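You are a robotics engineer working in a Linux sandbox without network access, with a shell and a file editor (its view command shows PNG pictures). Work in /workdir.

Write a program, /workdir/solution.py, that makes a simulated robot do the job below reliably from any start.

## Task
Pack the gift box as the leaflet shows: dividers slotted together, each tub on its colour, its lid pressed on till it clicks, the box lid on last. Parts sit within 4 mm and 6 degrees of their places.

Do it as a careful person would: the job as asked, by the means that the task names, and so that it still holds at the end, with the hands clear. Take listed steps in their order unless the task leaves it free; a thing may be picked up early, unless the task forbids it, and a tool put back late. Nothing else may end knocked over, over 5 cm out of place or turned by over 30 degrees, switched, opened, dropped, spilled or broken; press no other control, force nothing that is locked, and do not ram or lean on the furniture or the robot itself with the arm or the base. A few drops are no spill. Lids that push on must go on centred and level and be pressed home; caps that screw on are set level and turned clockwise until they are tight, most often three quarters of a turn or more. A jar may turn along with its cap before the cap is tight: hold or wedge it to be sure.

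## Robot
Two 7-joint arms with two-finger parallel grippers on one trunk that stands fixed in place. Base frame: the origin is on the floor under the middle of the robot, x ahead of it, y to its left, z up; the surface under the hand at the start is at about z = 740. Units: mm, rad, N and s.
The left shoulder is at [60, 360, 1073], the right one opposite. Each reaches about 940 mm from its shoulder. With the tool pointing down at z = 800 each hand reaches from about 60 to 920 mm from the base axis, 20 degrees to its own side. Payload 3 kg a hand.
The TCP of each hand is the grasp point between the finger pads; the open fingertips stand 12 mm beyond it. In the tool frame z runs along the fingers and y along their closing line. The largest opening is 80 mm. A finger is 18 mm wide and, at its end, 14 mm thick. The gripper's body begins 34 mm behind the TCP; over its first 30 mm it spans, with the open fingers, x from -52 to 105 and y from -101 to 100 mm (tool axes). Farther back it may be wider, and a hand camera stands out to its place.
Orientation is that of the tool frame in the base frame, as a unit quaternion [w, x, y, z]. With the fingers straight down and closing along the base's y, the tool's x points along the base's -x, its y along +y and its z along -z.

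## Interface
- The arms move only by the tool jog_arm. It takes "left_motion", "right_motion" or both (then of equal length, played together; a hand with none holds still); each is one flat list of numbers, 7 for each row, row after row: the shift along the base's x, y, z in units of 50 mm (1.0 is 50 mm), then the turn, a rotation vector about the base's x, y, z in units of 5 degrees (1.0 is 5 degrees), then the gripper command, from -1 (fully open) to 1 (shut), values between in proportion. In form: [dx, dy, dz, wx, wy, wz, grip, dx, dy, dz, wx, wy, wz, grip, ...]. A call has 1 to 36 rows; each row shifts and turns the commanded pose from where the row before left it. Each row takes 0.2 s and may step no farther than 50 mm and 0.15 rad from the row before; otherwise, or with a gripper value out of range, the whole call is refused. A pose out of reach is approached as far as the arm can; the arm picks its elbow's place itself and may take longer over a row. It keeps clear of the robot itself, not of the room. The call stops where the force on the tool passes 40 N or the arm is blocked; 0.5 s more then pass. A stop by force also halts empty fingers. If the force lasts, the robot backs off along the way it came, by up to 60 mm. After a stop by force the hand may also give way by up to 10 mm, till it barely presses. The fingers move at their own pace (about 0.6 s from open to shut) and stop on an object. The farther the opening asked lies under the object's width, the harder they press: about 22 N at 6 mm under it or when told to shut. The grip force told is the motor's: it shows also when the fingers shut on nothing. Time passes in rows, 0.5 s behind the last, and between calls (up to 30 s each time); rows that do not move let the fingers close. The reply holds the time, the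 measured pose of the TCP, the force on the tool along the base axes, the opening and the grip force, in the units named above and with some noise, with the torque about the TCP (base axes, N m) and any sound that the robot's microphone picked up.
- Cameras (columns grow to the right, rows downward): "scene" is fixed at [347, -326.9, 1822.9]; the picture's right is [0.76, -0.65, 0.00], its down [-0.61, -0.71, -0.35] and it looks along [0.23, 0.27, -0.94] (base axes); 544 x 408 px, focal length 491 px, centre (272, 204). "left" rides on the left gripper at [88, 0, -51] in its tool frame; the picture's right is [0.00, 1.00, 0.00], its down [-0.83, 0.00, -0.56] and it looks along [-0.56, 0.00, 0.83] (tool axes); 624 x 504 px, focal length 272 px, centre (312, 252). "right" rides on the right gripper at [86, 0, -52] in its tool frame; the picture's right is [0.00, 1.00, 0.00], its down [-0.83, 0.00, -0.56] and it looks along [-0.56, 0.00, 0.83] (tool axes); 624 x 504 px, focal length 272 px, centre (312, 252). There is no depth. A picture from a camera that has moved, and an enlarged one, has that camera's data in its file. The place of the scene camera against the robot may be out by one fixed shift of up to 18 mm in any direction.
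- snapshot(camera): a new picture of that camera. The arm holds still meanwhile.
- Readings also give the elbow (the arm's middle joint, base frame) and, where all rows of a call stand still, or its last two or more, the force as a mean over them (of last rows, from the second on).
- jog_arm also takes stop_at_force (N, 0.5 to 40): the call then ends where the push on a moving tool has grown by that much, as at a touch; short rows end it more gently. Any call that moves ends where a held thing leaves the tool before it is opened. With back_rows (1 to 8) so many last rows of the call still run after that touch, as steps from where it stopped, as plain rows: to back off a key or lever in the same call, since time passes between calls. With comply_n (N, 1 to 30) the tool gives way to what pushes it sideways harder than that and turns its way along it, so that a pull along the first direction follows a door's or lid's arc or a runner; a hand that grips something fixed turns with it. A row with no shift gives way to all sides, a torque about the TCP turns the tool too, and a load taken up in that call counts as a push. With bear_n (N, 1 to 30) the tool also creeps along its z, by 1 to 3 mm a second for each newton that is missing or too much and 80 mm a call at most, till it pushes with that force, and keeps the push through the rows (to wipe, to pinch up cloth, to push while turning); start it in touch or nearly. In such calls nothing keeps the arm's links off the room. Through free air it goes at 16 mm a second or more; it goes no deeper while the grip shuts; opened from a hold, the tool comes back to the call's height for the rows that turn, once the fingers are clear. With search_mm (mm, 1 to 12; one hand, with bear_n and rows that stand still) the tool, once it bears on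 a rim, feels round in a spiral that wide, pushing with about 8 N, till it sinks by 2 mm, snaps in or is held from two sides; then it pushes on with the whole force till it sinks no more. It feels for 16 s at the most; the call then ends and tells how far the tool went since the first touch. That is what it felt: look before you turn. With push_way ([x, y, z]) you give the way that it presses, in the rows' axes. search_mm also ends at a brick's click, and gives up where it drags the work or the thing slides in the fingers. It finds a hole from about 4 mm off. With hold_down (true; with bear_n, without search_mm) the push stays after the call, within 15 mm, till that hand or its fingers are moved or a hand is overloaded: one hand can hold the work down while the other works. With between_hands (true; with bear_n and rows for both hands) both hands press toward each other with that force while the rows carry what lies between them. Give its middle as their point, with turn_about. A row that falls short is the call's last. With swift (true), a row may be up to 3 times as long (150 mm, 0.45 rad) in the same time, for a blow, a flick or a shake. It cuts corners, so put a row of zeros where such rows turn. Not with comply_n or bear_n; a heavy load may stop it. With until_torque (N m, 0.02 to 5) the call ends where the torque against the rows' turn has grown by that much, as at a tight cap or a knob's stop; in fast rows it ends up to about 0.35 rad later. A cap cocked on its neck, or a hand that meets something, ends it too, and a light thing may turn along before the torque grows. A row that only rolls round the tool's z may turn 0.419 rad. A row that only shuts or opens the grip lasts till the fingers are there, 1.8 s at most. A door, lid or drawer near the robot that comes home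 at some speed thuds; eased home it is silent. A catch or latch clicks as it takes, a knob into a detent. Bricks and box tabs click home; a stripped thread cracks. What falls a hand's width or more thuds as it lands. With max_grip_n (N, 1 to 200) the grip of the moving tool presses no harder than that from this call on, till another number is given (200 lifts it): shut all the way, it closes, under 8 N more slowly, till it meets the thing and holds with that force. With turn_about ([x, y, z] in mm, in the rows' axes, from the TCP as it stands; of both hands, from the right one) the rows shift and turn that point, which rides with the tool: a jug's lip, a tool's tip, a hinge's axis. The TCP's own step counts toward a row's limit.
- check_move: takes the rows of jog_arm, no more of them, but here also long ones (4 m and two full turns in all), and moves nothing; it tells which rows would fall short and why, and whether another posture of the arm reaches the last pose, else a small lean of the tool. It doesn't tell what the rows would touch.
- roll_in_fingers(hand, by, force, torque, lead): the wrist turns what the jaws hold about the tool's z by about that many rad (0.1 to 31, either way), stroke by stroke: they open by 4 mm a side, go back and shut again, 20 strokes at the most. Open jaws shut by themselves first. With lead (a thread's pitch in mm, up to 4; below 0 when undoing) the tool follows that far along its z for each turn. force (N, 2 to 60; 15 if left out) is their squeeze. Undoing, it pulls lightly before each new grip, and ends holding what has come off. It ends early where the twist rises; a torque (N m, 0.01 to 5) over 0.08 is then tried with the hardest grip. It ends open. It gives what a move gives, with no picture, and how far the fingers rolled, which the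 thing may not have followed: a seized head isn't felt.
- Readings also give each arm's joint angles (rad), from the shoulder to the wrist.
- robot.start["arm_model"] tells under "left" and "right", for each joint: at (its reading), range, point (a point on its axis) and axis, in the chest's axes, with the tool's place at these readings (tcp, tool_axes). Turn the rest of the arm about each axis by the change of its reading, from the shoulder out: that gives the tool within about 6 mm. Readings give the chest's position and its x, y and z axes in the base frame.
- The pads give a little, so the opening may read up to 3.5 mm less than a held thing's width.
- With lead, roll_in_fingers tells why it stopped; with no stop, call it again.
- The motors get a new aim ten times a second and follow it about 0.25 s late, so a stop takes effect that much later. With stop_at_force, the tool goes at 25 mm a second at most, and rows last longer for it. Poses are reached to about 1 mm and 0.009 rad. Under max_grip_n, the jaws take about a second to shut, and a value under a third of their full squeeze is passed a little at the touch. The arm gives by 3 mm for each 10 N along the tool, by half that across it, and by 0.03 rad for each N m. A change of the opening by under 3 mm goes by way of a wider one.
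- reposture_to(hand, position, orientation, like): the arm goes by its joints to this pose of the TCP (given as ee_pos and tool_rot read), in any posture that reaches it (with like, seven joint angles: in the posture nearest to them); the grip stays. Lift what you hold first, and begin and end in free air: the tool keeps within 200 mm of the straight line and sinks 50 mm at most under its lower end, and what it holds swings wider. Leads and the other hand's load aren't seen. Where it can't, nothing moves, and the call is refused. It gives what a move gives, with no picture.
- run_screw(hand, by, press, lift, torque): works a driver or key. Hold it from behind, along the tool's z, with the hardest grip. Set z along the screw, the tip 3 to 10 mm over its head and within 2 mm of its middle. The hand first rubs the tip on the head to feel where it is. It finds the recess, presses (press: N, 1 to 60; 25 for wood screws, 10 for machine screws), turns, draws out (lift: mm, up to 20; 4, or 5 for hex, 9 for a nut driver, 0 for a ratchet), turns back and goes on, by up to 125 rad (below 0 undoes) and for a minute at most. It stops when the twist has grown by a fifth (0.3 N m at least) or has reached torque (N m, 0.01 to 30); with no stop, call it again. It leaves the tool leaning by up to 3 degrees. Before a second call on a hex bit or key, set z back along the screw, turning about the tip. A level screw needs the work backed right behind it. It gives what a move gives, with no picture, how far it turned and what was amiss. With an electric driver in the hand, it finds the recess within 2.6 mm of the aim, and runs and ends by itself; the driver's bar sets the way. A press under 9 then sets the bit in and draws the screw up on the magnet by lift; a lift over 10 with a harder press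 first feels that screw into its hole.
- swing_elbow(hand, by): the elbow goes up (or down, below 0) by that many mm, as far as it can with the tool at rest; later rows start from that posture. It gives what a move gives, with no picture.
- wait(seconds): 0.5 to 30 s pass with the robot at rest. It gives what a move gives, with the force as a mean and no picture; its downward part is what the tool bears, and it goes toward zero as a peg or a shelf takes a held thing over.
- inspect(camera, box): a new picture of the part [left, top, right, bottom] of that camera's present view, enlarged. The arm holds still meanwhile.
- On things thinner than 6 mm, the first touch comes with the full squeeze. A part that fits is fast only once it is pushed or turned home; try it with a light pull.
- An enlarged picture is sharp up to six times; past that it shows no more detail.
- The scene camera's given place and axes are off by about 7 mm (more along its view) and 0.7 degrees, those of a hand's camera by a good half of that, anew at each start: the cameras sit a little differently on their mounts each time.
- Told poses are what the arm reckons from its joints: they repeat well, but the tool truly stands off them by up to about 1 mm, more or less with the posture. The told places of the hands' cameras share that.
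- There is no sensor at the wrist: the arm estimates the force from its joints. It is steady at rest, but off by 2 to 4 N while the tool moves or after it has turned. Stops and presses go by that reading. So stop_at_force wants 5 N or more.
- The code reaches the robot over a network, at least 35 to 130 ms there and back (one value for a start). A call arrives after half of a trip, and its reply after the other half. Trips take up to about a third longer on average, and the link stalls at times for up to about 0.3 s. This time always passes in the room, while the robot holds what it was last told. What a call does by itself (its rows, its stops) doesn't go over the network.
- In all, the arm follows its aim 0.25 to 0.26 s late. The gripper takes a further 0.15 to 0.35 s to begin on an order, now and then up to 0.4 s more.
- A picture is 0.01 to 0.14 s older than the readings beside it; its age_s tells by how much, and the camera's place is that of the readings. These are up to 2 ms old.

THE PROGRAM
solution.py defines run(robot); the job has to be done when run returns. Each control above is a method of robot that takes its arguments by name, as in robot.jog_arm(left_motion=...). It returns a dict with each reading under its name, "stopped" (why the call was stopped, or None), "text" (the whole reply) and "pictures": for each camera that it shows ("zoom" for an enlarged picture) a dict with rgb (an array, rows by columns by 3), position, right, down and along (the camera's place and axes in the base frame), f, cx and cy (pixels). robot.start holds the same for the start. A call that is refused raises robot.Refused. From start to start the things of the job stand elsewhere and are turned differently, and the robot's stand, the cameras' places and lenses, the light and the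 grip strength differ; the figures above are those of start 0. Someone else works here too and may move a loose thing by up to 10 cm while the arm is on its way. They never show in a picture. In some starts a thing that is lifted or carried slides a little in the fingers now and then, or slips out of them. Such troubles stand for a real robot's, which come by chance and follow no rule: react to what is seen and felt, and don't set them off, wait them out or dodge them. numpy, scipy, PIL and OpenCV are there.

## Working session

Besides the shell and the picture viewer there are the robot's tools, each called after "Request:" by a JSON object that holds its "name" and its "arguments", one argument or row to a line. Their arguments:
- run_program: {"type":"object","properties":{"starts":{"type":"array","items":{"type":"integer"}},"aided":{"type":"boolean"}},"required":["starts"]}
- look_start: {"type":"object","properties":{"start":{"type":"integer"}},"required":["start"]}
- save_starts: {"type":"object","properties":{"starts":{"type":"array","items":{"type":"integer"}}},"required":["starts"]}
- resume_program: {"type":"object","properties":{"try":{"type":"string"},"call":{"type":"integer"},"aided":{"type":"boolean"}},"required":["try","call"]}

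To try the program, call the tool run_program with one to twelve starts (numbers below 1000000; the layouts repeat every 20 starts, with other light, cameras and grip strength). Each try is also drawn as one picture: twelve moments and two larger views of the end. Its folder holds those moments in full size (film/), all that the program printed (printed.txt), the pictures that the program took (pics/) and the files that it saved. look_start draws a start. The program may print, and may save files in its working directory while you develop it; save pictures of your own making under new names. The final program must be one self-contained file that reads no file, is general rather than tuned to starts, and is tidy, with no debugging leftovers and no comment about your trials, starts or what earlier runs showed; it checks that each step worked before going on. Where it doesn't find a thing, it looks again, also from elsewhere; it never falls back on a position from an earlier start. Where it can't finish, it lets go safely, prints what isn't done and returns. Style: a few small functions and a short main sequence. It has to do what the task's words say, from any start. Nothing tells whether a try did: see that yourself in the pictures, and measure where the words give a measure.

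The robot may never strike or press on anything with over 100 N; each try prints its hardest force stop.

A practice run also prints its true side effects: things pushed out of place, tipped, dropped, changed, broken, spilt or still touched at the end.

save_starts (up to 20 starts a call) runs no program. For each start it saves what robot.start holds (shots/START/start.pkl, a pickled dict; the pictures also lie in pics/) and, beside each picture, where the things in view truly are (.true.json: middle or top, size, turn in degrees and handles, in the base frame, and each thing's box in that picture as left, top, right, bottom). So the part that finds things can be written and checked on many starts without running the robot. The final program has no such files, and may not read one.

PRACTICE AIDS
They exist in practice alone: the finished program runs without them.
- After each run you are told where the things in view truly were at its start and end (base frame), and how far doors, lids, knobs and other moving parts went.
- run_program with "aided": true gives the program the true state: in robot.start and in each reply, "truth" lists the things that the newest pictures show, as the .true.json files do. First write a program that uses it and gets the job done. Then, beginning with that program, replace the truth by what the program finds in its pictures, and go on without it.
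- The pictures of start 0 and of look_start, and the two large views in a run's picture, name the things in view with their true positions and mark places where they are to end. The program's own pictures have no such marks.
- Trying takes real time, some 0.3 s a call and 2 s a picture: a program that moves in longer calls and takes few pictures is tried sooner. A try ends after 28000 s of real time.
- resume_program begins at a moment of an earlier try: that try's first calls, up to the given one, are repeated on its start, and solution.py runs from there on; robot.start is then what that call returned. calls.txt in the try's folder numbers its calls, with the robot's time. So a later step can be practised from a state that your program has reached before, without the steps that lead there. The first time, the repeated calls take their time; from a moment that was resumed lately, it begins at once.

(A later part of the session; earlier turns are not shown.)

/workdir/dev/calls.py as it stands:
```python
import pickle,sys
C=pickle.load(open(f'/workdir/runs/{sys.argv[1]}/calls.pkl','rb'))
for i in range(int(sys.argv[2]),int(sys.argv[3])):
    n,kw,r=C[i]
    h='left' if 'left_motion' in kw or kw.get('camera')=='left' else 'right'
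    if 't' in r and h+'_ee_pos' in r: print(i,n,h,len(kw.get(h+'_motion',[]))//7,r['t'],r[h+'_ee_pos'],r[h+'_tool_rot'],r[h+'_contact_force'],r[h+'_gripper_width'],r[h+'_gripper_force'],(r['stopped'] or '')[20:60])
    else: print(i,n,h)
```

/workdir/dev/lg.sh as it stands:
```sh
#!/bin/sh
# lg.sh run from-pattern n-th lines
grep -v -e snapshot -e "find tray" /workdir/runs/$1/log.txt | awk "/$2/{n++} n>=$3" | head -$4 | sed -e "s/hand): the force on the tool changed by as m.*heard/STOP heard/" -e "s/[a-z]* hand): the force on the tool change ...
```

Request:
{"name": "run_program", "arguments": {
  "starts": [10,11,12,13,14,15,16,17,18,19],
  "aided": true
}}

```text
start 10: the program ran to its end; ended at 183 s after 97 calls; force stops 0; side effects: gift date on the floor; picture: runs/014_start10/film.png
truly, at the start (base frame, mm): gift box middle [619.0, -21.0, 755.0], turned -89.0 degrees; long divider middle [767.0, 250.0, 761.0], turned -90.0 degrees; short divider middle [733.0, 250.0, 761.0], turned -90.0 degrees; short divider middle [699.0, 250.0, 761.0], turned -90.0 degrees; cashew tub middle [497.0, 254.0, 765.0], turned -106.0 degrees; almond tub middle [493.0, 416.0, 761.0], turned 10.0 degrees; pistachio tub middle [585.0, 320.0, 765.0], turned -49.0 degrees; raisin tub middle [507.0, 168.0, 765.0], turned -29.0 degrees; date tub middle [481.0, 31.0, 761.0], turned -166.0 degrees; walnut tub middle [676.0, 483.0, 761.0], turned -94.0 degrees; gift box lid middle [786.0, -340.0, 767.0], turned -90.0 degrees; tub lid middle [603.0, -214.0, 750.0], turned 90.0 degrees; tub lid middle [603.0, -290.0, 750.0], turned 90.0 degrees; tub lid middle [603.0, -366.0, 750.0], turned 90.0 degrees; tub lid middle [523.0, -214.0, 750.0], turned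 90.0 degrees; tub lid middle [523.0, -290.0, 750.0], turned 90.0 degrees
truly, at the end (base frame, mm): gift box middle [507.0, -58.0, 755.0], turned -95.0 degrees; long divider middle [507.0, -57.0, 757.0], turned -95.0 degrees; short divider middle [509.0, -24.0, 757.0], turned -4.0 degrees; short divider middle [503.0, -92.0, 757.0], turned -4.0 degrees; cashew tub middle [497.0, 254.0, 765.0], turned -106.0 degrees; almond tub middle [493.0, 416.0, 761.0], turned 10.0 degrees; pistachio tub middle [585.0, 320.0, 765.0], turned -49.0 degrees; raisin tub middle [507.0, 168.0, 765.0], turned -29.0 degrees; date tub middle [269.0, 115.0, 21.0], turned -150.0 degrees; walnut tub middle [676.0, 483.0, 761.0], turned -94.0 degrees; gift box lid middle [786.0, -340.0, 767.0], turned -90.0 degrees; tub lid middle [602.0, -215.0, 750.0], turned 90.0 degrees; tub lid middle [602.0, -291.0, 750.0], turned 90.0 degrees; tub lid middle [603.0, -367.0, 750.0], turned 90.0 degrees; tub lid middle [522.0, -215.0, 750.0], turned 90.0 degrees; tub lid middle [522.0, -291.0, 750.0], turned 90.0 degrees
Setback: the left hand was stopped: stopped in row 12 (left hand): the arm was blocked (forearm on something outside); the commanded pose is now the measured one
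Setback: the left hand was stopped: stopped in row 2 (left hand): the arm was blocked (forearm on something outside); the commanded pose is now the measured one
Setback: the left hand was stopped: stopped in row 3 (left hand): the arm was blocked (forearm on something outside); the commanded pose is now the measured one
Setback: the left hand was stopped: stopped in row 2 (left hand): the arm was blocked (forearm on something outside); the commanded pose is now the measured one
Setback: the left hand was stopped: stopped in row 3 (left hand): the arm was blocked (forearm on something outside); the commanded pose is now the measured one
Setback: the left hand was stopped: stopped in row 3 (left hand): the arm was blocked (forearm on something outside); the commanded pose is now the measured one
Not done: tub, tub, tub, tub, tub, tub, lid on the pistachio tub, lid on the walnut tub, lid on the almond tub, lid on the date tub, lid on the cashew tub, lid on the raisin tub, box lid

start 11: the program ran to its end; ended at 594 s after 324 calls; force stops 0; side effects: none; picture: runs/014_start11/film.png
truly, at the start (base frame, mm): gift box middle [566.0, -87.0, 755.0], turned -88.0 degrees; long divider middle [720.0, 229.0, 761.0], turned -93.0 degrees; short divider middle [686.0, 231.0, 761.0], turned -93.0 degrees; short divider middle [652.0, 233.0, 761.0], turned -93.0 degrees; cashew tub middle [436.0, 16.0, 761.0], turned -113.0 degrees; almond tub middle [553.0, 124.0, 765.0], turned -70.0 degrees; pistachio tub middle [552.0, 362.0, 761.0], turned 137.0 degrees; raisin tub middle [473.0, 124.0, 765.0], turned -30.0 degrees; date tub middle [483.0, 226.0, 765.0], turned 60.0 degrees; walnut tub middle [426.0, 363.0, 761.0], turned -156.0 degrees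; gift box lid middle [723.0, -358.0, 767.0], turned -82.0 degrees; tub lid middle [553.0, -264.0, 750.0], turned 90.0 degrees; tub lid middle [553.0, -340.0, 750.0], turned 90.0 degrees; tub lid middle [553.0, -416.0, 750.0], turned 90.0 degrees; tub lid middle [473.0, -264.0, 750.0], turned 90.0 degrees; tub lid middle [473.0, -340.0, 750.0], turned 90.0 degrees
truly, at the end (base frame, mm): gift box middle [567.0, -89.0, 755.0], turned -88.0 degrees; gift box lid middle [565.0, -88.0, 783.0], turned -88.0 degrees; tub tray middle [513.0, 200.0, 746.0], turned -90.0 degrees; lid tray middle [513.0, -340.0, 746.0], turned -90.0 degrees; card holder middle [688.0, 231.0, 748.0], turned -94.0 degrees
The gift box is packed.

start 12: the program ran to its end; ended at 226 s after 110 calls; force stops 0; side effects: none; picture: runs/014_start12/film.png
truly, at the start (base frame, mm): gift box middle [528.0, -20.0, 755.0], turned -90.0 degrees; long divider middle [659.0, 286.0, 761.0], turned -91.0 degrees; short divider middle [625.0, 287.0, 761.0], turned -91.0 degrees; short divider middle [591.0, 287.0, 761.0], turned -91.0 degrees; cashew tub middle [399.0, 233.0, 765.0], turned -87.0 degrees; almond tub middle [388.0, 54.0, 761.0], turned -63.0 degrees; pistachio tub middle [486.0, 319.0, 765.0], turned 67.0 degrees; raisin tub middle [385.0, -41.0, 761.0], turned -162.0 degrees; date tub middle [479.0, 238.0, 765.0], turned -7.0 degrees; walnut tub middle [530.0, 487.0, 761.0], turned 140.0 degrees; gift box lid middle [685.0, -305.0, 767.0], turned -78.0 degrees; tub lid middle [512.0, -210.0, 750.0], turned 90.0 degrees; tub lid middle [512.0, -286.0, 750.0], turned 90.0 degrees; tub lid middle [509.0, -379.0, 750.0], turned 77.0 degrees; tub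 lid middle [432.0, -210.0, 750.0], turned 90.0 degrees; tub lid middle [432.0, -286.0, 750.0], turned 90.0 degrees
truly, at the end (base frame, mm): gift box middle [528.0, -20.0, 755.0], turned -90.0 degrees; long divider middle [529.0, -20.0, 757.0], turned -90.0 degrees; short divider middle [632.0, 286.0, 761.0], turned -94.0 degrees; short divider middle [529.0, -54.0, 757.0], turned 0.0 degrees; cashew tub middle [399.0, 233.0, 765.0], turned -87.0 degrees; almond tub middle [388.0, 54.0, 761.0], turned -63.0 degrees; pistachio tub middle [486.0, 319.0, 765.0], turned 67.0 degrees; raisin tub middle [385.0, -41.0, 761.0], turned -162.0 degrees; date tub middle [479.0, 238.0, 765.0], turned -7.0 degrees; walnut tub middle [530.0, 487.0, 761.0], turned 140.0 degrees; gift box lid middle [685.0, -305.0, 767.0], turned -78.0 degrees; tub lid middle [512.0, -210.0, 750.0], turned 90.0 degrees; tub lid middle [512.0, -286.0, 750.0], turned 90.0 degrees; tub lid middle [509.0, -379.0, 750.0], turned 77.0 degrees; tub lid middle [432.0, -210.0, 750.0], turned 90.0 degrees; tub lid middle [432.0, -286.0, 750.0], turned 90.0 degrees
Setback: the short divider is not where it was
Setback: the short divider is not where it was
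Setback: the short divider is not where it was
Setback: the short divider is not where it was
Setback: the short divider is not where it was
Setback: the short divider is not where it was
Not done: short divider, tub, tub, tub, tub, tub, tub, lid on the pistachio tub, lid on the walnut tub, lid on the almond tub, lid on the date tub, lid on the cashew tub, lid on the raisin tub, box lid

start 13: the program ran to its end; ended at 596 s after 325 calls; force stops 0; side effects: none; picture: runs/014_start13/film.png
truly, at the start (base frame, mm): gift box middle [578.0, -70.0, 755.0], turned -90.0 degrees; long divider middle [717.0, 200.0, 761.0], turned -90.0 degrees; short divider middle [683.0, 200.0, 761.0], turned -90.0 degrees; short divider middle [649.0, 200.0, 761.0], turned -90.0 degrees; cashew tub middle [490.0, 194.0, 765.0], turned -90.0 degrees; almond tub middle [437.0, -150.0, 761.0], turned 53.0 degrees; pistachio tub middle [574.0, 223.0, 765.0], turned 26.0 degrees; raisin tub middle [491.0, 118.0, 765.0], turned -30.0 degrees; date tub middle [458.0, -8.0, 761.0], turned 87.0 degrees; walnut tub middle [490.0, 368.0, 761.0], turned 116.0 degrees; gift box lid middle [708.0, -368.0, 767.0], turned -92.0 degrees; tub lid middle [555.0, -261.0, 750.0], turned 92.0 degrees; tub lid middle [557.0, -337.0, 750.0], turned 92.0 degrees; tub lid middle [560.0, -413.0, 750.0], turned 92.0 degrees; tub lid middle [475.0, -264.0, 750.0], turned 92.0 degrees; tub lid middle [477.0, -340.0, 750.0], turned 92.0 degrees
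truly, at the end (base frame, mm): gift box middle [578.0, -71.0, 755.0], turned -90.0 degrees; gift box lid middle [578.0, -69.0, 783.0], turned -90.0 degrees; lid tray middle [517.0, -339.0, 746.0], turned -88.0 degrees; tub tray middle [530.0, 194.0, 746.0], turned -90.0 degrees; card holder middle [682.0, 200.0, 748.0], turned -90.0 degrees
Setback: the fingers missed the tub lid
The gift box is packed.

start 14: the program ran to its end; ended at 698 s after 388 calls; force stops 0; side effects: none; picture: runs/014_start14/film.png
truly, at the start (base frame, mm): gift box middle [528.0, -20.0, 755.0], turned -90.0 degrees; long divider middle [667.0, 250.0, 761.0], turned -90.0 degrees; short divider middle [633.0, 250.0, 761.0], turned -90.0 degrees; short divider middle [599.0, 250.0, 761.0], turned -90.0 degrees; cashew tub middle [474.0, 216.0, 765.0], turned -160.0 degrees; almond tub middle [439.0, 324.0, 765.0], turned 8.0 degrees; pistachio tub middle [563.0, 409.0, 761.0], turned -28.0 degrees; raisin tub middle [389.0, 81.0, 761.0], turned 39.0 degrees; date tub middle [388.0, -65.0, 761.0], turned -123.0 degrees; walnut tub middle [471.0, 409.0, 761.0], turned 97.0 degrees; gift box lid middle [665.0, -316.0, 767.0], turned -89.0 degrees; tub lid middle [512.0, -211.0, 750.0], turned 90.0 degrees; tub lid middle [512.0, -287.0, 750.0], turned 90.0 degrees; tub lid middle [513.0, -363.0, 750.0], turned 90.0 degrees; tub lid middle [432.0, -211.0, 750.0], turned 90.0 degrees; tub lid middle [432.0, -287.0, 750.0], turned 90.0 degrees
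truly, at the end (base frame, mm): gift box middle [528.0, -21.0, 755.0], turned -90.0 degrees; gift box lid middle [526.0, -19.0, 783.0], turned -89.0 degrees; tub tray middle [450.0, 250.0, 746.0], turned -90.0 degrees; lid tray middle [472.0, -287.0, 746.0], turned -90.0 degrees; card holder middle [633.0, 250.0, 748.0], turned -90.0 degrees
Setback: the tub lid does not stay in its place
The gift box is packed.

start 15: the program ran to its end; ended at 667 s after 359 calls; force stops 0; side effects: none; picture: runs/014_start15/film.png
truly, at the start (base frame, mm): gift box middle [528.0, -70.0, 755.0], turned -90.0 degrees; long divider middle [660.0, 213.0, 761.0], turned -83.0 degrees; short divider middle [627.0, 209.0, 761.0], turned -83.0 degrees; short divider middle [593.0, 205.0, 761.0], turned -83.0 degrees; cashew tub middle [407.0, 285.0, 765.0], turned -96.0 degrees; almond tub middle [391.0, -89.0, 761.0], turned 74.0 degrees; pistachio tub middle [514.0, 397.0, 761.0], turned -79.0 degrees; raisin tub middle [422.0, 204.0, 765.0], turned 169.0 degrees; date tub middle [398.0, -3.0, 761.0], turned 3.0 degrees; walnut tub middle [494.0, 253.0, 765.0], turned -96.0 degrees; gift box lid middle [650.0, -357.0, 767.0], turned -87.0 degrees; tub lid middle [503.0, -264.0, 750.0], turned 90.0 degrees; tub lid middle [503.0, -340.0, 750.0], turned 90.0 degrees; tub lid middle [503.0, -416.0, 750.0], turned 90.0 degrees; tub lid middle [423.0, -264.0, 750.0], turned 90.0 degrees; tub lid middle [423.0, -340.0, 750.0], turned 90.0 degrees
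truly, at the end (base frame, mm): gift box middle [527.0, -70.0, 755.0], turned -90.0 degrees; gift box lid middle [526.0, -69.0, 783.0], turned -90.0 degrees; tub tray middle [460.0, 200.0, 746.0], turned -91.0 degrees; lid tray middle [463.0, -340.0, 746.0], turned -90.0 degrees; card holder middle [626.0, 209.0, 748.0], turned -83.0 degrees
Setback: the left hand was stopped: stopped in row 14 (left hand): the arm was blocked (forearm on something outside); the commanded pose is now the measured one
Setback: the left hand was stopped: stopped in row 9 (left hand): the arm was blocked (forearm on something outside); the commanded pose is now the measured one
Setback: the left hand was stopped: stopped in row 3 (left hand): the arm was blocked (forearm on something outside); the commanded pose is now the measured one
Setback: the left hand was stopped: stopped in row 10 (left hand): the arm was blocked (forearm on something outside); the commanded pose is now the measured one
Setback: the left hand was stopped: stopped in row 5 (left hand): the arm was blocked; the commanded pose is now the measured one
Setback: the left hand was stopped: stopped in row 5 (left hand): the arm was blocked (forearm on something outside); the commanded pose is now the measured one
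The gift box is packed.

start 16: the program ran to its end; ended at 752 s after 399 calls; force stops 4, the hardest at 61 N; side effects: gift cashew on the floor; picture: runs/014_start16/film.png
truly, at the start (base frame, mm): gift box middle [511.0, -88.0, 755.0], turned -85.0 degrees; long divider middle [657.0, 207.0, 761.0], turned -86.0 degrees; short divider middle [623.0, 205.0, 761.0], turned -86.0 degrees; short divider middle [589.0, 203.0, 761.0], turned -86.0 degrees; cashew tub middle [370.0, -42.0, 761.0], turned -141.0 degrees; almond tub middle [488.0, 363.0, 761.0], turned -84.0 degrees; pistachio tub middle [493.0, 265.0, 765.0], turned -51.0 degrees; raisin tub middle [392.0, 122.0, 765.0], turned 175.0 degrees; date tub middle [483.0, 117.0, 765.0], turned -44.0 degrees; walnut tub middle [413.0, 267.0, 765.0], turned 9.0 degrees; gift box lid middle [658.0, -340.0, 767.0], turned -90.0 degrees; tub lid middle [503.0, -264.0, 750.0], turned 90.0 degrees; tub lid middle [503.0, -340.0, 750.0], turned 90.0 degrees; tub lid middle [503.0, -416.0, 750.0], turned 90.0 degrees; tub lid middle [423.0, -264.0, 750.0], turned 90.0 degrees; tub lid middle [423.0, -340.0, 750.0], turned 90.0 degrees
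truly, at the end (base frame, mm): gift box middle [479.0, -173.0, 755.0], turned -87.0 degrees; long divider middle [479.0, -173.0, 757.0], turned -87.0 degrees; short divider middle [478.0, -139.0, 757.0], turned 3.0 degrees; short divider middle [480.0, -207.0, 757.0], turned 3.0 degrees; cashew tub middle [235.0, -266.0, 21.0], turned 146.0 degrees; almond tub middle [514.0, -169.0, 765.0], turned -81.0 degrees; pistachio tub middle [518.0, -238.0, 765.0], turned -49.0 degrees; raisin tub middle [444.0, -106.0, 765.0], turned 178.0 degrees; date tub middle [446.0, -168.0, 765.0], turned -8.0 degrees; walnut tub middle [441.0, -251.0, 765.0], turned 10.0 degrees; gift box lid middle [658.0, -340.0, 767.0], turned -90.0 degrees; tub lid middle [487.0, -322.0, 750.0], turned 93.0 degrees; tub lid middle [518.0, -238.0, 784.0], turned 102.0 degrees; tub lid middle [446.0, -167.0, 785.0], turned 99.0 degrees; tub lid middle [352.0, -346.0, 756.0], turned -168.0 degrees; tub lid middle [441.0, -252.0, 784.0], turned 105.0 degrees
Setback: the short divider is not seen in the hand
Setback: the date tub is not where it was
Setback: the fingers met something beside the date tub
Setback: the left hand was stopped: stopped in row 13 (left hand): the arm was blocked (forearm on something outside); the commanded pose is now the measured one
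Setback: the left hand was stopped: stopped in row 9 (left hand): the arm was blocked (forearm on something outside); the commanded pose is now the measured one
Setback: the left hand was stopped: stopped in row 3 (left hand): the arm was blocked (forearm on something outside); the commanded pose is now the measured one
Setback: the left hand was stopped: stopped in row 10 (left hand): the arm was blocked (forearm on something outside); the commanded pose is now the measured one
Setback: the cashew tub is not in its place
Setback: the right hand was stopped: stopped in row 10 (right hand): the force on the tool passed its limit at 42 N (the readings are from after the stop); the commanded pose is now the measured one
Setback: the right hand was stopped: stopped in row 4 (right hand): the force on the tool passed its limit at 44 N (the readings are from after the stop); the commanded pose is now the measured one
Setback: the right hand was stopped: stopped in row 4 (right hand): the force on the tool passed its limit at 61 N (the readings are from after the stop); the commanded pose is now the measured one
Setback: the right hand was stopped: stopped in row 4 (right hand): the force on the tool passed its limit at 59 N (the readings are from after the stop); the commanded pose is now the measured one
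Setback: the tub lid is not where it was
Not done: lid on the cashew tub, lid on the raisin tub, box lid

start 17: the program ran to its end; ended at 622 s after 330 calls; force stops 0; side effects: none; picture: runs/014_start17/film.png
truly, at the start (base frame, mm): gift box middle [564.0, -13.0, 755.0], turned -85.0 degrees; long divider middle [709.0, 261.0, 761.0], turned -88.0 degrees; short divider middle [675.0, 260.0, 761.0], turned -88.0 degrees; short divider middle [641.0, 259.0, 761.0], turned -88.0 degrees; cashew tub middle [467.0, 218.0, 765.0], turned 82.0 degrees; almond tub middle [563.0, 195.0, 765.0], turned 87.0 degrees; pistachio tub middle [561.0, 266.0, 765.0], turned -1.0 degrees; raisin tub middle [422.0, 51.0, 761.0], turned 8.0 degrees; date tub middle [508.0, 414.0, 761.0], turned 77.0 degrees; walnut tub middle [475.0, 304.0, 765.0], turned 124.0 degrees; gift box lid middle [721.0, -328.0, 767.0], turned -95.0 degrees; tub lid middle [566.0, -211.0, 750.0], turned 89.0 degrees; tub lid middle [565.0, -287.0, 750.0], turned 89.0 degrees; tub lid middle [563.0, -363.0, 750.0], turned 89.0 degrees; tub lid middle [486.0, -209.0, 750.0], turned 89.0 degrees; tub lid middle [485.0, -285.0, 750.0], turned 89.0 degrees
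truly, at the end (base frame, mm): gift box middle [563.0, -13.0, 755.0], turned -86.0 degrees; gift box lid middle [562.0, -11.0, 783.0], turned -86.0 degrees; lid tray middle [525.0, -286.0, 746.0], turned -91.0 degrees; tub tray middle [513.0, 250.0, 746.0], turned -90.0 degrees; card holder middle [674.0, 260.0, 748.0], turned -89.0 degrees
The gift box is packed.

start 18: the program ran to its end; ended at 679 s after 376 calls; force stops 0; side effects: none; picture: runs/014_start18/film.png
truly, at the start (base frame, mm): gift box middle [628.0, -70.0, 755.0], turned -90.0 degrees; long divider middle [768.0, 207.0, 761.0], turned -85.0 degrees; short divider middle [734.0, 204.0, 761.0], turned -85.0 degrees; short divider middle [700.0, 201.0, 761.0], turned -85.0 degrees; cashew tub middle [495.0, 220.0, 765.0], turned 128.0 degrees; almond tub middle [489.0, -25.0, 761.0], turned -127.0 degrees; pistachio tub middle [598.0, 201.0, 765.0], turned -44.0 degrees; raisin tub middle [514.0, 110.0, 765.0], turned -27.0 degrees; date tub middle [587.0, 361.0, 761.0], turned -59.0 degrees; walnut tub middle [499.0, 358.0, 761.0], turned -162.0 degrees; gift box lid middle [763.0, -385.0, 767.0], turned -84.0 degrees; tub lid middle [603.0, -264.0, 750.0], turned 90.0 degrees; tub lid middle [603.0, -340.0, 750.0], turned 90.0 degrees; tub lid middle [603.0, -416.0, 750.0], turned 90.0 degrees; tub lid middle [523.0, -264.0, 750.0], turned 90.0 degrees; tub lid middle [530.0, -351.0, 750.0], turned -74.0 degrees
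truly, at the end (base frame, mm): gift box middle [629.0, -72.0, 755.0], turned -90.0 degrees; gift box lid middle [627.0, -71.0, 783.0], turned -90.0 degrees; lid tray middle [563.0, -340.0, 746.0], turned -90.0 degrees; tub tray middle [549.0, 188.0, 746.0], turned -87.0 degrees; card holder middle [733.0, 204.0, 748.0], turned -85.0 degrees
Setback: the tub lid does not stay in its place
The gift box is packed.

start 19: the program ran to its end; ended at 587 s after 320 calls; force stops 0; side effects: none; picture: runs/014_start19/film.png
truly, at the start (base frame, mm): gift box middle [605.0, 38.0, 755.0], turned -95.0 degrees; long divider middle [763.0, 335.0, 761.0], turned -85.0 degrees; short divider middle [729.0, 332.0, 761.0], turned -85.0 degrees; short divider middle [695.0, 329.0, 761.0], turned -85.0 degrees; cashew tub middle [446.0, 160.0, 761.0], turned 35.0 degrees; almond tub middle [579.0, 210.0, 765.0], turned 122.0 degrees; pistachio tub middle [624.0, 451.0, 761.0], turned -101.0 degrees; raisin tub middle [461.0, 48.0, 761.0], turned -175.0 degrees; date tub middle [621.0, 307.0, 765.0], turned 157.0 degrees; walnut tub middle [503.0, 465.0, 761.0], turned 70.0 degrees; gift box lid middle [764.0, -257.0, 767.0], turned -80.0 degrees; tub lid middle [603.0, -164.0, 750.0], turned 90.0 degrees; tub lid middle [603.0, -240.0, 750.0], turned 90.0 degrees; tub lid middle [603.0, -316.0, 750.0], turned 90.0 degrees; tub lid middle [523.0, -164.0, 750.0], turned 90.0 degrees; tub lid middle [523.0, -240.0, 750.0], turned 90.0 degrees
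truly, at the end (base frame, mm): gift box middle [606.0, 38.0, 755.0], turned -95.0 degrees; gift box lid middle [604.0, 39.0, 783.0], turned -94.0 degrees; lid tray middle [563.0, -240.0, 746.0], turned -90.0 degrees; tub tray middle [563.0, 300.0, 746.0], turned -90.0 degrees; card holder middle [730.0, 332.0, 748.0], turned -86.0 degrees
Setback: the left hand was stopped: stopped in row 4 (left hand): the held thing left the tool; the commanded pose is now the measured one
The gift box is packed.
```

```bash
cd /workdir && cat > dev/elb.py <<'E'
import pickle,sys,numpy as np,glob
from scipy.spatial.transform import Rotation
np.set_printoptions(precision=2,suppress=True,linewidth=200)
C=pickle.load(open(f'/workdir/runs/{sys.argv[1]}/calls.pkl','rb')); h=sys.argv[2]
for i in range(int(sys.argv[3]),int(sys.argv[4])):
    n,kw,r=C[i]
    if h+'_motion' in kw or kw.get('hand')==h or i==0:
        m=np.array(kw.get(h+'_motion',[0]*7)).reshape(-1,7)
        if len(m)<6 and i and n=='jog_arm' or 'stop_at_force' in kw: continue
        q=r[h+'_tool_rot']; R=Rotation.from_quat([*q[1:],q[0]]).as_matrix()
        print(i,n[:3],len(m),np.round(r[h+'_ee_pos']).astype(int),'yaw',round(np.degrees(np.arctan2(-R[1,0],-R[0,0]))),'el',np.round(r[h+'_elbow']).astype(int),np.array(r[h+'_joint angles']),(r['stopped'] or '')[32:60])
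E
python dev/elb.py 014_start10 left 0 92; python - <<'E'
import pickle,glob,numpy as np
C=pickle.load(open('/workdir/runs/014_start10/calls.pkl','rb'))
for j in C[0][2]['arm_model']['left'].items(): print(j)
E
```

```text
0 sta 1 [ 523  277 1008] yaw 0 el [  94  350 1398] [ 0.09 -0.15  0.09  2.42  0.02  0.88  0.17] 
3 jog 10 [ 480  140 1060] yaw 0 el [  80  335 1398] [ 0.22 -0.17  0.24  2.27  0.09  1.11  0.41] 
5 jog 10 [ 560  363 1000] yaw 0 el [ 127  361 1393] [ 0.   -0.05 -0.01  2.33  0.    0.87 -0.01] 
13 jog 15 [580 -20 901] yaw 0 el [ 262  250 1305] [ 0.41  0.53  0.23  1.78 -0.09  0.91  0.67] 
15 jog 12 [590 -21 940] yaw -45 el [ 249  273 1325] [ 0.29  0.45  0.35  1.86 -0.19  0.78 -0.04] 
17 jog 12 [641   0 900] yaw -90 el [ 302  244 1259] [ 0.34  0.72  0.35  1.47 -0.47  1.19 -0.72] 
19 jog 21 [659 260 930] yaw 0 el [ 254  339 1335] [ 0.06  0.38  0.11  1.91 -0.04  0.94  0.19] 
21 jog 20 [744 323 832] yaw -89 el [ 332  392 1251] [-0.21  0.75  0.3   1.64 -0.29  0.8  -1.34] 
27 jog 13 [598  51 829] yaw -89 el [ 294  291 1290] [ 0.17  0.6   0.36  1.94 -0.33  0.66 -0.82] 
48 jog 21 [549 224 929] yaw 0 el [ 214  461 1342] [-1.03  0.49  1.32  2.26 -0.57  0.93  0.67] 
50 jog 20 [679 287 833] yaw -90 el [ 308  523 1210] [-0.83  1.    1.08  1.85 -1.07  1.02 -0.84] 
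56 jog 20 [ 470 -106  829] yaw -5 el [ 336  297 1236] [-0.01  0.88  0.95  1.88 -0.92  0.9   1.31] 
69 jog 14 [546 224 931] yaw 0 el [ 217  479 1333] [-1.07  0.56  1.38  2.26 -0.65  0.96  0.72] 
71 jog 20 [714 287 834] yaw -90 el [ 325  515 1185] [-0.77  1.09  1.1   1.7  -1.1   1.1  -0.87] 
77 jog 20 [474 -38 829] yaw -5 el [ 334  352 1251] [-0.23  0.85  1.03  2.05 -1.01  0.87  1.31] 
91 jog 13 [ 468  198 1048] yaw -1 el [ 181  535 1321] [-1.34  0.75  1.88  2.25 -0.56  1.42  0.86] he arm was blocked (forearm 
('at', [0.09146, -0.14853, 0.08587, 2.41519, 0.01676, 0.87563, 0.16668])
('range', [[-2.86234, 2.86234], [-1.72788, 1.72788], [-2.86234, 2.86234], [0.10472, 3.03687], [-2.86234, 2.86234], [-0.57596, 3.12414], [-3.64774, 2.07694]])
('point', [[60.0, 360.0, 0.0], [60.0, 360.0, 0.0], [13.4, 364.3, 312.5], [93.7, 349.8, 324.7], [436.2, 291.1, 141.7], [436.2, 291.1, 141.7], [522.9, 276.6, 34.5]])
('axis', [[0.0, 0.0, -1.0], [0.0913, 0.9958, 0.0], [0.1474, -0.0135, -0.989], [0.1754, 0.9844, 0.0127], [-0.7567, 0.1266, 0.6414], [0.1648, 0.9863, -0.0002], [0.0012, 0.0, 1.0]])
('slides', [False, False, False, False, False, False, False])
('tcp', [522.8, 276.6, -65.5])
('tool_axes', [[-1.0, -0.0011, 0.0012], [-0.0011, 1.0, 0.0], [-0.0012, 0.0, -1.0]])
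```

View /workdir/runs/014_start10/film.png

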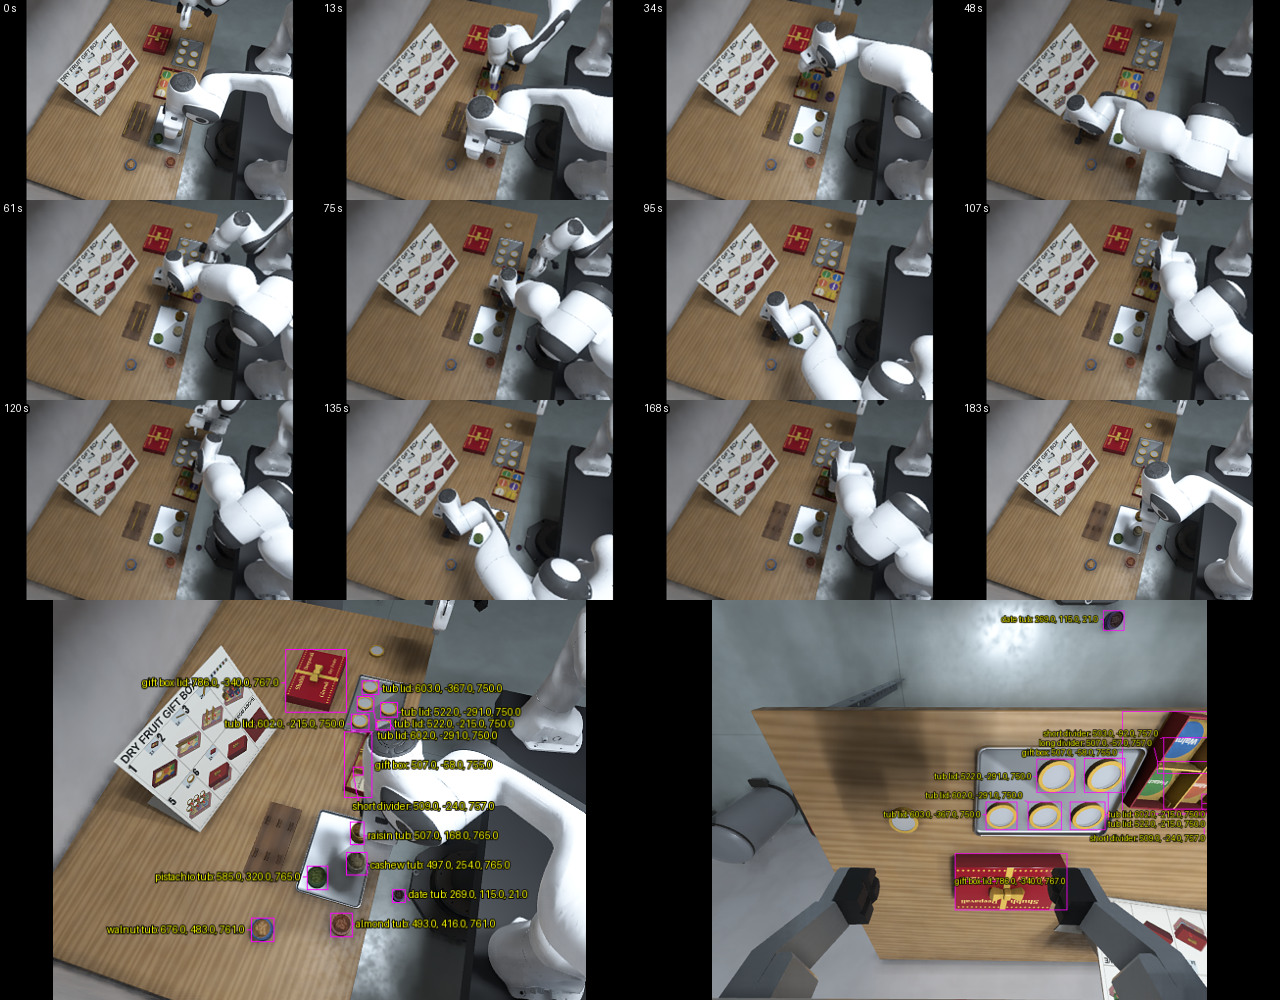

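```bash
cd /workdir && dev/lg.sh 014_start10 "== pack_divider" 1 22 | cut -c1-150; python dev/calls.py 014_start10 27 48 | grep -v snap| cut -c1-130; python - <<'E'
import pickle
C=pickle.load(open('/workdir/runs/014_start10/calls.pkl','rb'))
last=None
for n in range(20,50):
    s=[(t['name'][:5],t['centre'],t['tilt']) for t in C[n][2].get('truth') or [] if t['name'] in('gift box','date tub')]
    if s!=last: print(n,s,C[n][2].get('heard'))
    last=s
E
```

```text
== pack_divider long divider call 18
 find long divider [765. 252. -90.]
 fit sight long divider m=0.81 at [766.9 251.3 747.4] h=-89.8 tilt=0.0 moved [0.3 1.6 0. ] err [-0.1 1.3 -0.6] dyaw 0.2 ttilt 0 0.0s
 pick long divider [766.9 251.3 747.4] yaw -90 lean 0.0
 settle x1 [-0.17 0.33 0.04 0.32 0. -0. ] goal [766.7 322.3 792.4]
 #24 t=51.9 left [766.5, 322.2, 771.3] F [0.6, -1.7, 0.2] w 20.1 f8} 
 fit as_held long divider m=0.50 at [599.1 -17.9 785.6] h=-89.0 tilt=6.9 moved [ -2.6 0.4 -20.2] err [ 0.1 -0.5 3.5] dyaw -0.0 ttilt 12 0.3s
 fit fitted box m=0.06 at [619.4 -19.6 740. ] h=1.7 tilt=0.0 moved [ 0. -0.1 0. ] err [91.4 39.4 0. ] dyaw 4.7 ttilt 0 0.3s
 fit fitted box m=0.63 at [529. -58.5 740. ] h=-2.7 tilt=0.0 moved [ 1. -0.5 0. ] err [1. 0.5 0. ] dyaw 0.3 ttilt 0 0.0s
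 fit fitted box m=0.28 at [528.4 -71.7 740.1] h=-2.8 tilt=0.0 moved [0.4 0.3 0.1] err [ 0.4 -12.7 0.1] dyaw 0.2 ttilt 0 0.3s
 fit fitted box m=0.31 at [505.6 -57.6 739.9] h=-2.5 tilt=0.0 moved [ 1.6 0.5 -0.1] err [-22.4 1.4 -0.1] dyaw 0.5 ttilt 0 0.3s
 #31 t=64.7 left [512.5, 16.0, 840.5] F [-0.8, 0.8, -1.1] w 1.6 {} heard: thud
 fit as_held long divider m=0.72 at [509.4 -56.8 803.1] h=-92.5 tilt=5.4 moved [-0.2 -0. -2.8] err [ 0.4 -0.1 0. ] dyaw 0.5 ttilt 5 0.0s
 fit fitted box m=0.26 at [526.7 -57.4 739.9] h=-4.3 tilt=0.0 moved [-2.3 1. -0.1] err [18.7 -0.4 -0.1] dyaw 0.7 ttilt 0 0.3s
 fit fitted box m=0.73 at [508.7 -56.1 739.6] h=-4.6 tilt=0.0 moved [ 0.5 2. -0.4] err [ 0.7 0.9 -0.4] dyaw 0.4 ttilt 0 0.0s
 fit fitted box m=0.43 at [507. -76.7 739.7] h=-4.7 tilt=0.0 moved [ 1.1 -0.6 -0.3] err [ -1. -19.7 -0.3] dyaw 0.3 ttilt 0 0.3s
 fit fitted box m=0.75 at [508.7 -56.1 739.6] h=-4.6 tilt=0.0 moved [ -0.2 -10.2 -0.4] err [ 0.7 0.9 -0.4] dyaw 0.4 ttilt 0 0.3s
 fit as_held long divider m=0.77 at [489.5 -54.9 805.4] h=-94.1 tilt=0.3 moved [ 0.1 -0.1 0.2] err [0.4 0.1 0.4] dyaw -0.1 ttilt 0 0.0s
 fit fitted box m=0.69 at [508.9 -55.9 739.5] h=-4.6 tilt=0.0 moved [ 0.2 0.2 -0.1] err [ 0.9 1.1 -0.5] dyaw 0.4 ttilt 0 0.0s
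 settle x1 [ 0.37 -0.8 0.55 -0.13 -0.29 0.12] goal [515. 20.2 805.4]
 #40 t=75.1 left [514.7, 19.5, 775.4] F [-0.4, 0.5, 0.9] w 1.6 f7} STOP
== confirm call 42
27 jog_arm left 13 58.0 [597.5, 50.6, 828.6] [0.002, 0.702, 0.713, 0.0] [0.7, -0.3, 0.1] 1.6 36.2 
28 jog_arm right 15 60.9 [466.7, -96.4, 962.2] [0.167, -0.009, 0.986, 0.002] [0.0, -0.9, 0.3] 80.0 0.1 
31 jog_arm left 5 64.7 [512.5, 16.0, 840.5] [0.041, 0.722, 0.689, -0.044] [-0.8, 0.8, -1.1] 1.6 36.1 
32 jog_arm right 6 65.7 [454.9, -91.6, 961.2] [0.171, -0.004, 0.985, 0.003] [1.3, -0.9, -0.6] 80.0 0.2 
35 jog_arm left 4 68.6 [494.9, 21.1, 835.7] [0.074, 0.73, 0.675, -0.076] [-0.4, -0.5, -1.7] 1.6 36.1 
36 jog_arm right 7 69.8 [420.9, -77.9, 958.7] [0.183, 0.008, 0.983, -0.001] [1.0, -0.9, -0.6] 80.0 0.0 
39 jog_arm left 4 71.5 [514.6, 21.0, 804.9] [0.072, 0.733, 0.672, -0.08] [-1.2, -1.1, -0.9] 1.6 36.0 
40 jog_arm left 16 75.1 [514.7, 19.5, 775.4] [0.074, 0.732, 0.672, -0.08] [-0.4, 0.5, 0.9] 1.6 36.0 eft hand): the force on the to
41 jog_arm left 3 76.7 [514.7, 19.5, 775.3] [0.074, 0.732, 0.672, -0.08] [-0.2, 0.0, 0.9] 11.5 0.1 
42 jog_arm left 5 78.2 [514.4, 19.7, 839.7] [0.075, 0.732, 0.672, -0.079] [-0.3, -0.1, -0.6] 11.5 0.0 
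43 jog_arm left 5 80.7 [494.6, 16.0, 829.2] [0.002, 0.734, 0.679, -0.002] [1.9, 1.6, 0.7] 11.5 0.1 
44 jog_arm right 5 81.5 [417.6, -76.4, 958.5] [0.183, 0.008, 0.983, -0.001] [2.0, -0.5, -0.2] 80.0 0.0 
47 jog_arm right 14 85.1 [448.6, -435.3, 999.6] [0.003, 0.001, 1.0, 0.0] [0.0, -0.2, -1.5] 80.0 0.0 
20 [('gift ', [619.0, -21.0, 755.0], 0), ('date ', [481.0, 31.0, 761.0], 0)] None
27 [('gift ', [529.0, -59.0, 755.0], 0), ('date ', [436.0, 28.0, 761.0], 0)] None
28 [('gift ', [528.0, -59.0, 755.0], 0), ('date ', [436.0, 28.0, 761.0], 0)] None
31 [('gift ', [508.0, -57.0, 755.0], 0), ('date ', [270.0, 116.0, 21.0], 0)] thud
32 [('gift ', [508.0, -57.0, 755.0], 0), ('date ', [269.0, 115.0, 21.0], 0)] None
34 [('gift ', [508.0, -57.0, 755.0], 0)] None
49 [('gift ', [508.0, -57.0, 755.0], 0), ('date ', [269.0, 115.0, 21.0], 0)] None
```

```bash
cd /workdir && python dev/elb.py 014_start15 left 14 200 | cut -c1-150 | head -48; python dev/elb.py 014_start16 left 90 200 | grep -B1 blocked | cut -c1-150;  python - <<'E'
import pickle
C=pickle.load(open('/workdir/runs/014_start10/calls.pkl','rb'))
print(C[91][2]['text'][:900]); print(C[92][2]['text'][:100], C[92][2]['left_joint angles'],C[96][2]['left_joint angles'],C[96][2]['left_ee_pos'])
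E
```

```text
15 jog 12 [499 -70 940] yaw -45 el [ 215  267 1345] [ 0.34  0.35  0.45  2.03 -0.23  0.72  0.14] 
17 jog 12 [549 -50 900] yaw -90 el [ 273  238 1289] [ 0.38  0.61  0.44  1.68 -0.49  1.14 -0.54] 
19 jog 21 [567 210 931] yaw 0 el [ 194  333 1370] [ 0.07  0.18  0.21  2.22 -0.01  0.83  0.29] 
21 jog 19 [630 282 833] yaw -83 el [ 277  374 1317] [-0.18  0.48  0.31  2.11 -0.25  0.59 -1.13] 
27 jog 13 [508   1 828] yaw -90 el [ 262  271 1314] [ 0.27  0.5   0.4   2.12 -0.35  0.58 -0.65] 
40 jog 20 [567 210 929] yaw 0 el [ 195  331 1369] [ 0.1   0.18  0.18  2.21 -0.01  0.83  0.28] 
42 jog 19 [569 237 834] yaw -83 el [ 247  351 1341] [-0.08  0.36  0.3   2.31 -0.23  0.49 -1.05] 
48 jog 19 [ 493 -123  829] yaw 0 el [ 240  182 1279] [ 0.74  0.63  0.1   1.82 -0.1   0.69  0.9 ] 
61 jog 14 [568 210 930] yaw 0 el [ 191  323 1370] [0.27 0.17 0.01 2.22 0.04 0.82 0.25] 
63 jog 19 [602 240 834] yaw -83 el [ 261  337 1329] [ 0.05  0.41  0.16  2.2  -0.13  0.53 -1.14] 
69 jog 19 [493 -57 829] yaw 0 el [ 221  198 1307] [ 0.8   0.52 -0.03  2.03  0.03  0.59  0.74] 
83 jog 13 [ 487  200 1060] yaw 0 el [ 105  351 1396] [ 0.49 -0.12 -0.15  2.2   0.07  1.31  0.31] 
85 jog 12 [514 397 837] yaw -45 el [ 204  350 1366] [ 0.23  0.21 -0.29  2.55  0.14  0.4  -0.97] 
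91 jog 20 [ 562 -138  841] yaw -45 el [ 246  152 1243] [ 0.87  0.77 -0.11  1.54  0.1   0.84 -0.07] 
99 jog 15 [ 487  199 1060] yaw 0 el [ 107  356 1396] [ 0.65 -0.12 -0.31  2.2   0.05  1.31  0.33] 
101 jog 12 [495 253 841] yaw -45 el [ 185  304 1369] [ 0.64  0.18 -0.37  2.57  0.16  0.41 -0.67] 
107 jog 15 [ 493 -139  842] yaw -45 el [ 205  149 1277] [ 1.03  0.65 -0.19  1.77  0.17  0.74 -0.03] 
115 jog 15 [ 487  199 1059] yaw 0 el [ 108  361 1396] [ 0.76 -0.13 -0.41  2.2   0.04  1.3   0.34] 
117 jog 14 [391 -90 838] yaw -45 el [ 163  187 1330] [ 1.09  0.41 -0.15  2.19  0.11  0.55  0.07] 
123 jog 8 [561 -71 841] yaw -45 el [ 237  176 1277] [ 0.85  0.64 -0.16  1.77  0.15  0.74 -0.17] 
131 jog 14 [ 486  199 1060] yaw 0 el [ 107  360 1396] [ 0.72 -0.13 -0.38  2.2   0.04  1.31  0.34] 
133 jog 12 [399  -4 837] yaw -45 el [ 162  226 1353] [ 1.    0.29 -0.16  2.4   0.11  0.46 -0.05] 
139 jog 6 [493 -70 842] yaw -45 el [ 204  183 1307] [ 0.95  0.52 -0.17  1.99  0.14  0.64 -0.1 ] 
147 jog 14 [ 487  200 1061] yaw 0 el [ 107  360 1396] [ 0.71 -0.13 -0.38  2.2   0.04  1.31  0.33] 
149 jog 12 [407 285 841] yaw -45 el [ 135  349 1391] [ 0.76 -0.03 -0.55  2.86 -0.04  0.31 -0.54] 
155 jog 13 [561  -2 841] yaw -45 el [ 215  180 1298] [ 0.98  0.57 -0.37  1.95  0.31  0.68 -0.36] 
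163 jog 12 [ 486  200 1060] yaw 0 el [ 110  369 1396] [ 0.92 -0.14 -0.57  2.2   0.02  1.31  0.36] 
165 jog 12 [423 204 842] yaw -45 el [ 147  305 1383] [ 1.03  0.07 -0.59  2.74  0.12  0.34 -0.47] 
171 jog 9 [493  -3 842] yaw -45 el [ 177  187 1324] [ 1.14  0.46 -0.43  2.16  0.34  0.59 -0.32] 
179 jog 14 [467 304 996] yaw -1 el [  58  449 1387] [ 0.87 -0.41 -0.74  2.6  -0.35  0.89  0.39] he arm was blocked (forearm 
180 jog 10 [ 417   99 1060] yaw 0 el [  83  396 1397] [ 1.1  -0.29 -0.46  2.37 -0.09  1.11  0.7 ] 
182 jog 10 [ 462  288 1005] yaw 0 el [  56  450 1387] [ 0.89 -0.42 -0.71  2.59 -0.33  0.92  0.43] e arm was blocked (forearm o
184 jog 9 [ 417  100 1061] yaw 0 el [  83  396 1397] [ 1.1  -0.3  -0.46  2.37 -0.09  1.11  0.71] 
186 jog 10 [467 306 998] yaw 0 el [  57  449 1387] [ 0.87 -0.41 -0.73  2.59 -0.35  0.9   0.39] he arm was blocked (forearm 
187 jog 10 [ 417   99 1060] yaw 0 el [  82  397 1397] [ 1.09 -0.3  -0.45  2.38 -0.08  1.09  0.7 ] 
189 jog 10 [ 468  308 1000] yaw 0 el [  55  449 1387] [ 0.85 -0.41 -0.72  2.59 -0.35  0.9   0.39] 
t: 172.0
left_ee_pos: [467.8, 197.9, 1048.4]
left_tool_rot: [-0.12, 0.004, 0.993, -0.003]
left_contact_force: [2.4, -0.5, -0.7]
left_torque: [0.05, 0.19, -0.09]
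left_gripper_width: 80.0
left_gripper_force: 0.0
left_joint angles: [-1.342, 0.754, 1.876, 2.253, -0.559, 1.415, 0.857]
left_elbow: [181.1, 535.1, 1320.9]
right_ee_pos: [447.3, -437.0, 1000.0]
right_tool_rot: [0.002, -0.002, 1.0, -0.003]
right_contact_force: [0.1, 1.1, -0.1]
right_torque: [0.01, 0.01, -0.12]
right_gripper_width: 80.0
right_gripper_force: 0.0
right_joint angles: [0.023, -0.379, -0.222, 2.658, -0.115, 0.852, -0.112]
right_elbow: [18.0, -379.1, 1396.1]
left joints allow a turn about the tool's z of: [4.887, -1.571]
the left forearm leant on something, up to 29 N
chest position: [0.3, -0.3, 1073.2]
chest axes: [[1.0, 0.0001, -0.0002], [-0.0001, 1.0, 0.0002], [0.0002, -0.0002, 1.0]]
stops so far: 1
stopped in row 12 (
t: 173.7
left_ee_pos: [467.0, 198.2, 1048.3]
left_tool_rot: [-0.12, 0.005, 0.993, -0.002]
left_conta [-1.395, 0.658, 1.899, 2.264, -0.482, 1.37, 0.792] [-1.684, 0.548, 2.063, 2.395, -0.428, 1.229, 0.651] [459.0, 231.1, 1033.2]
```

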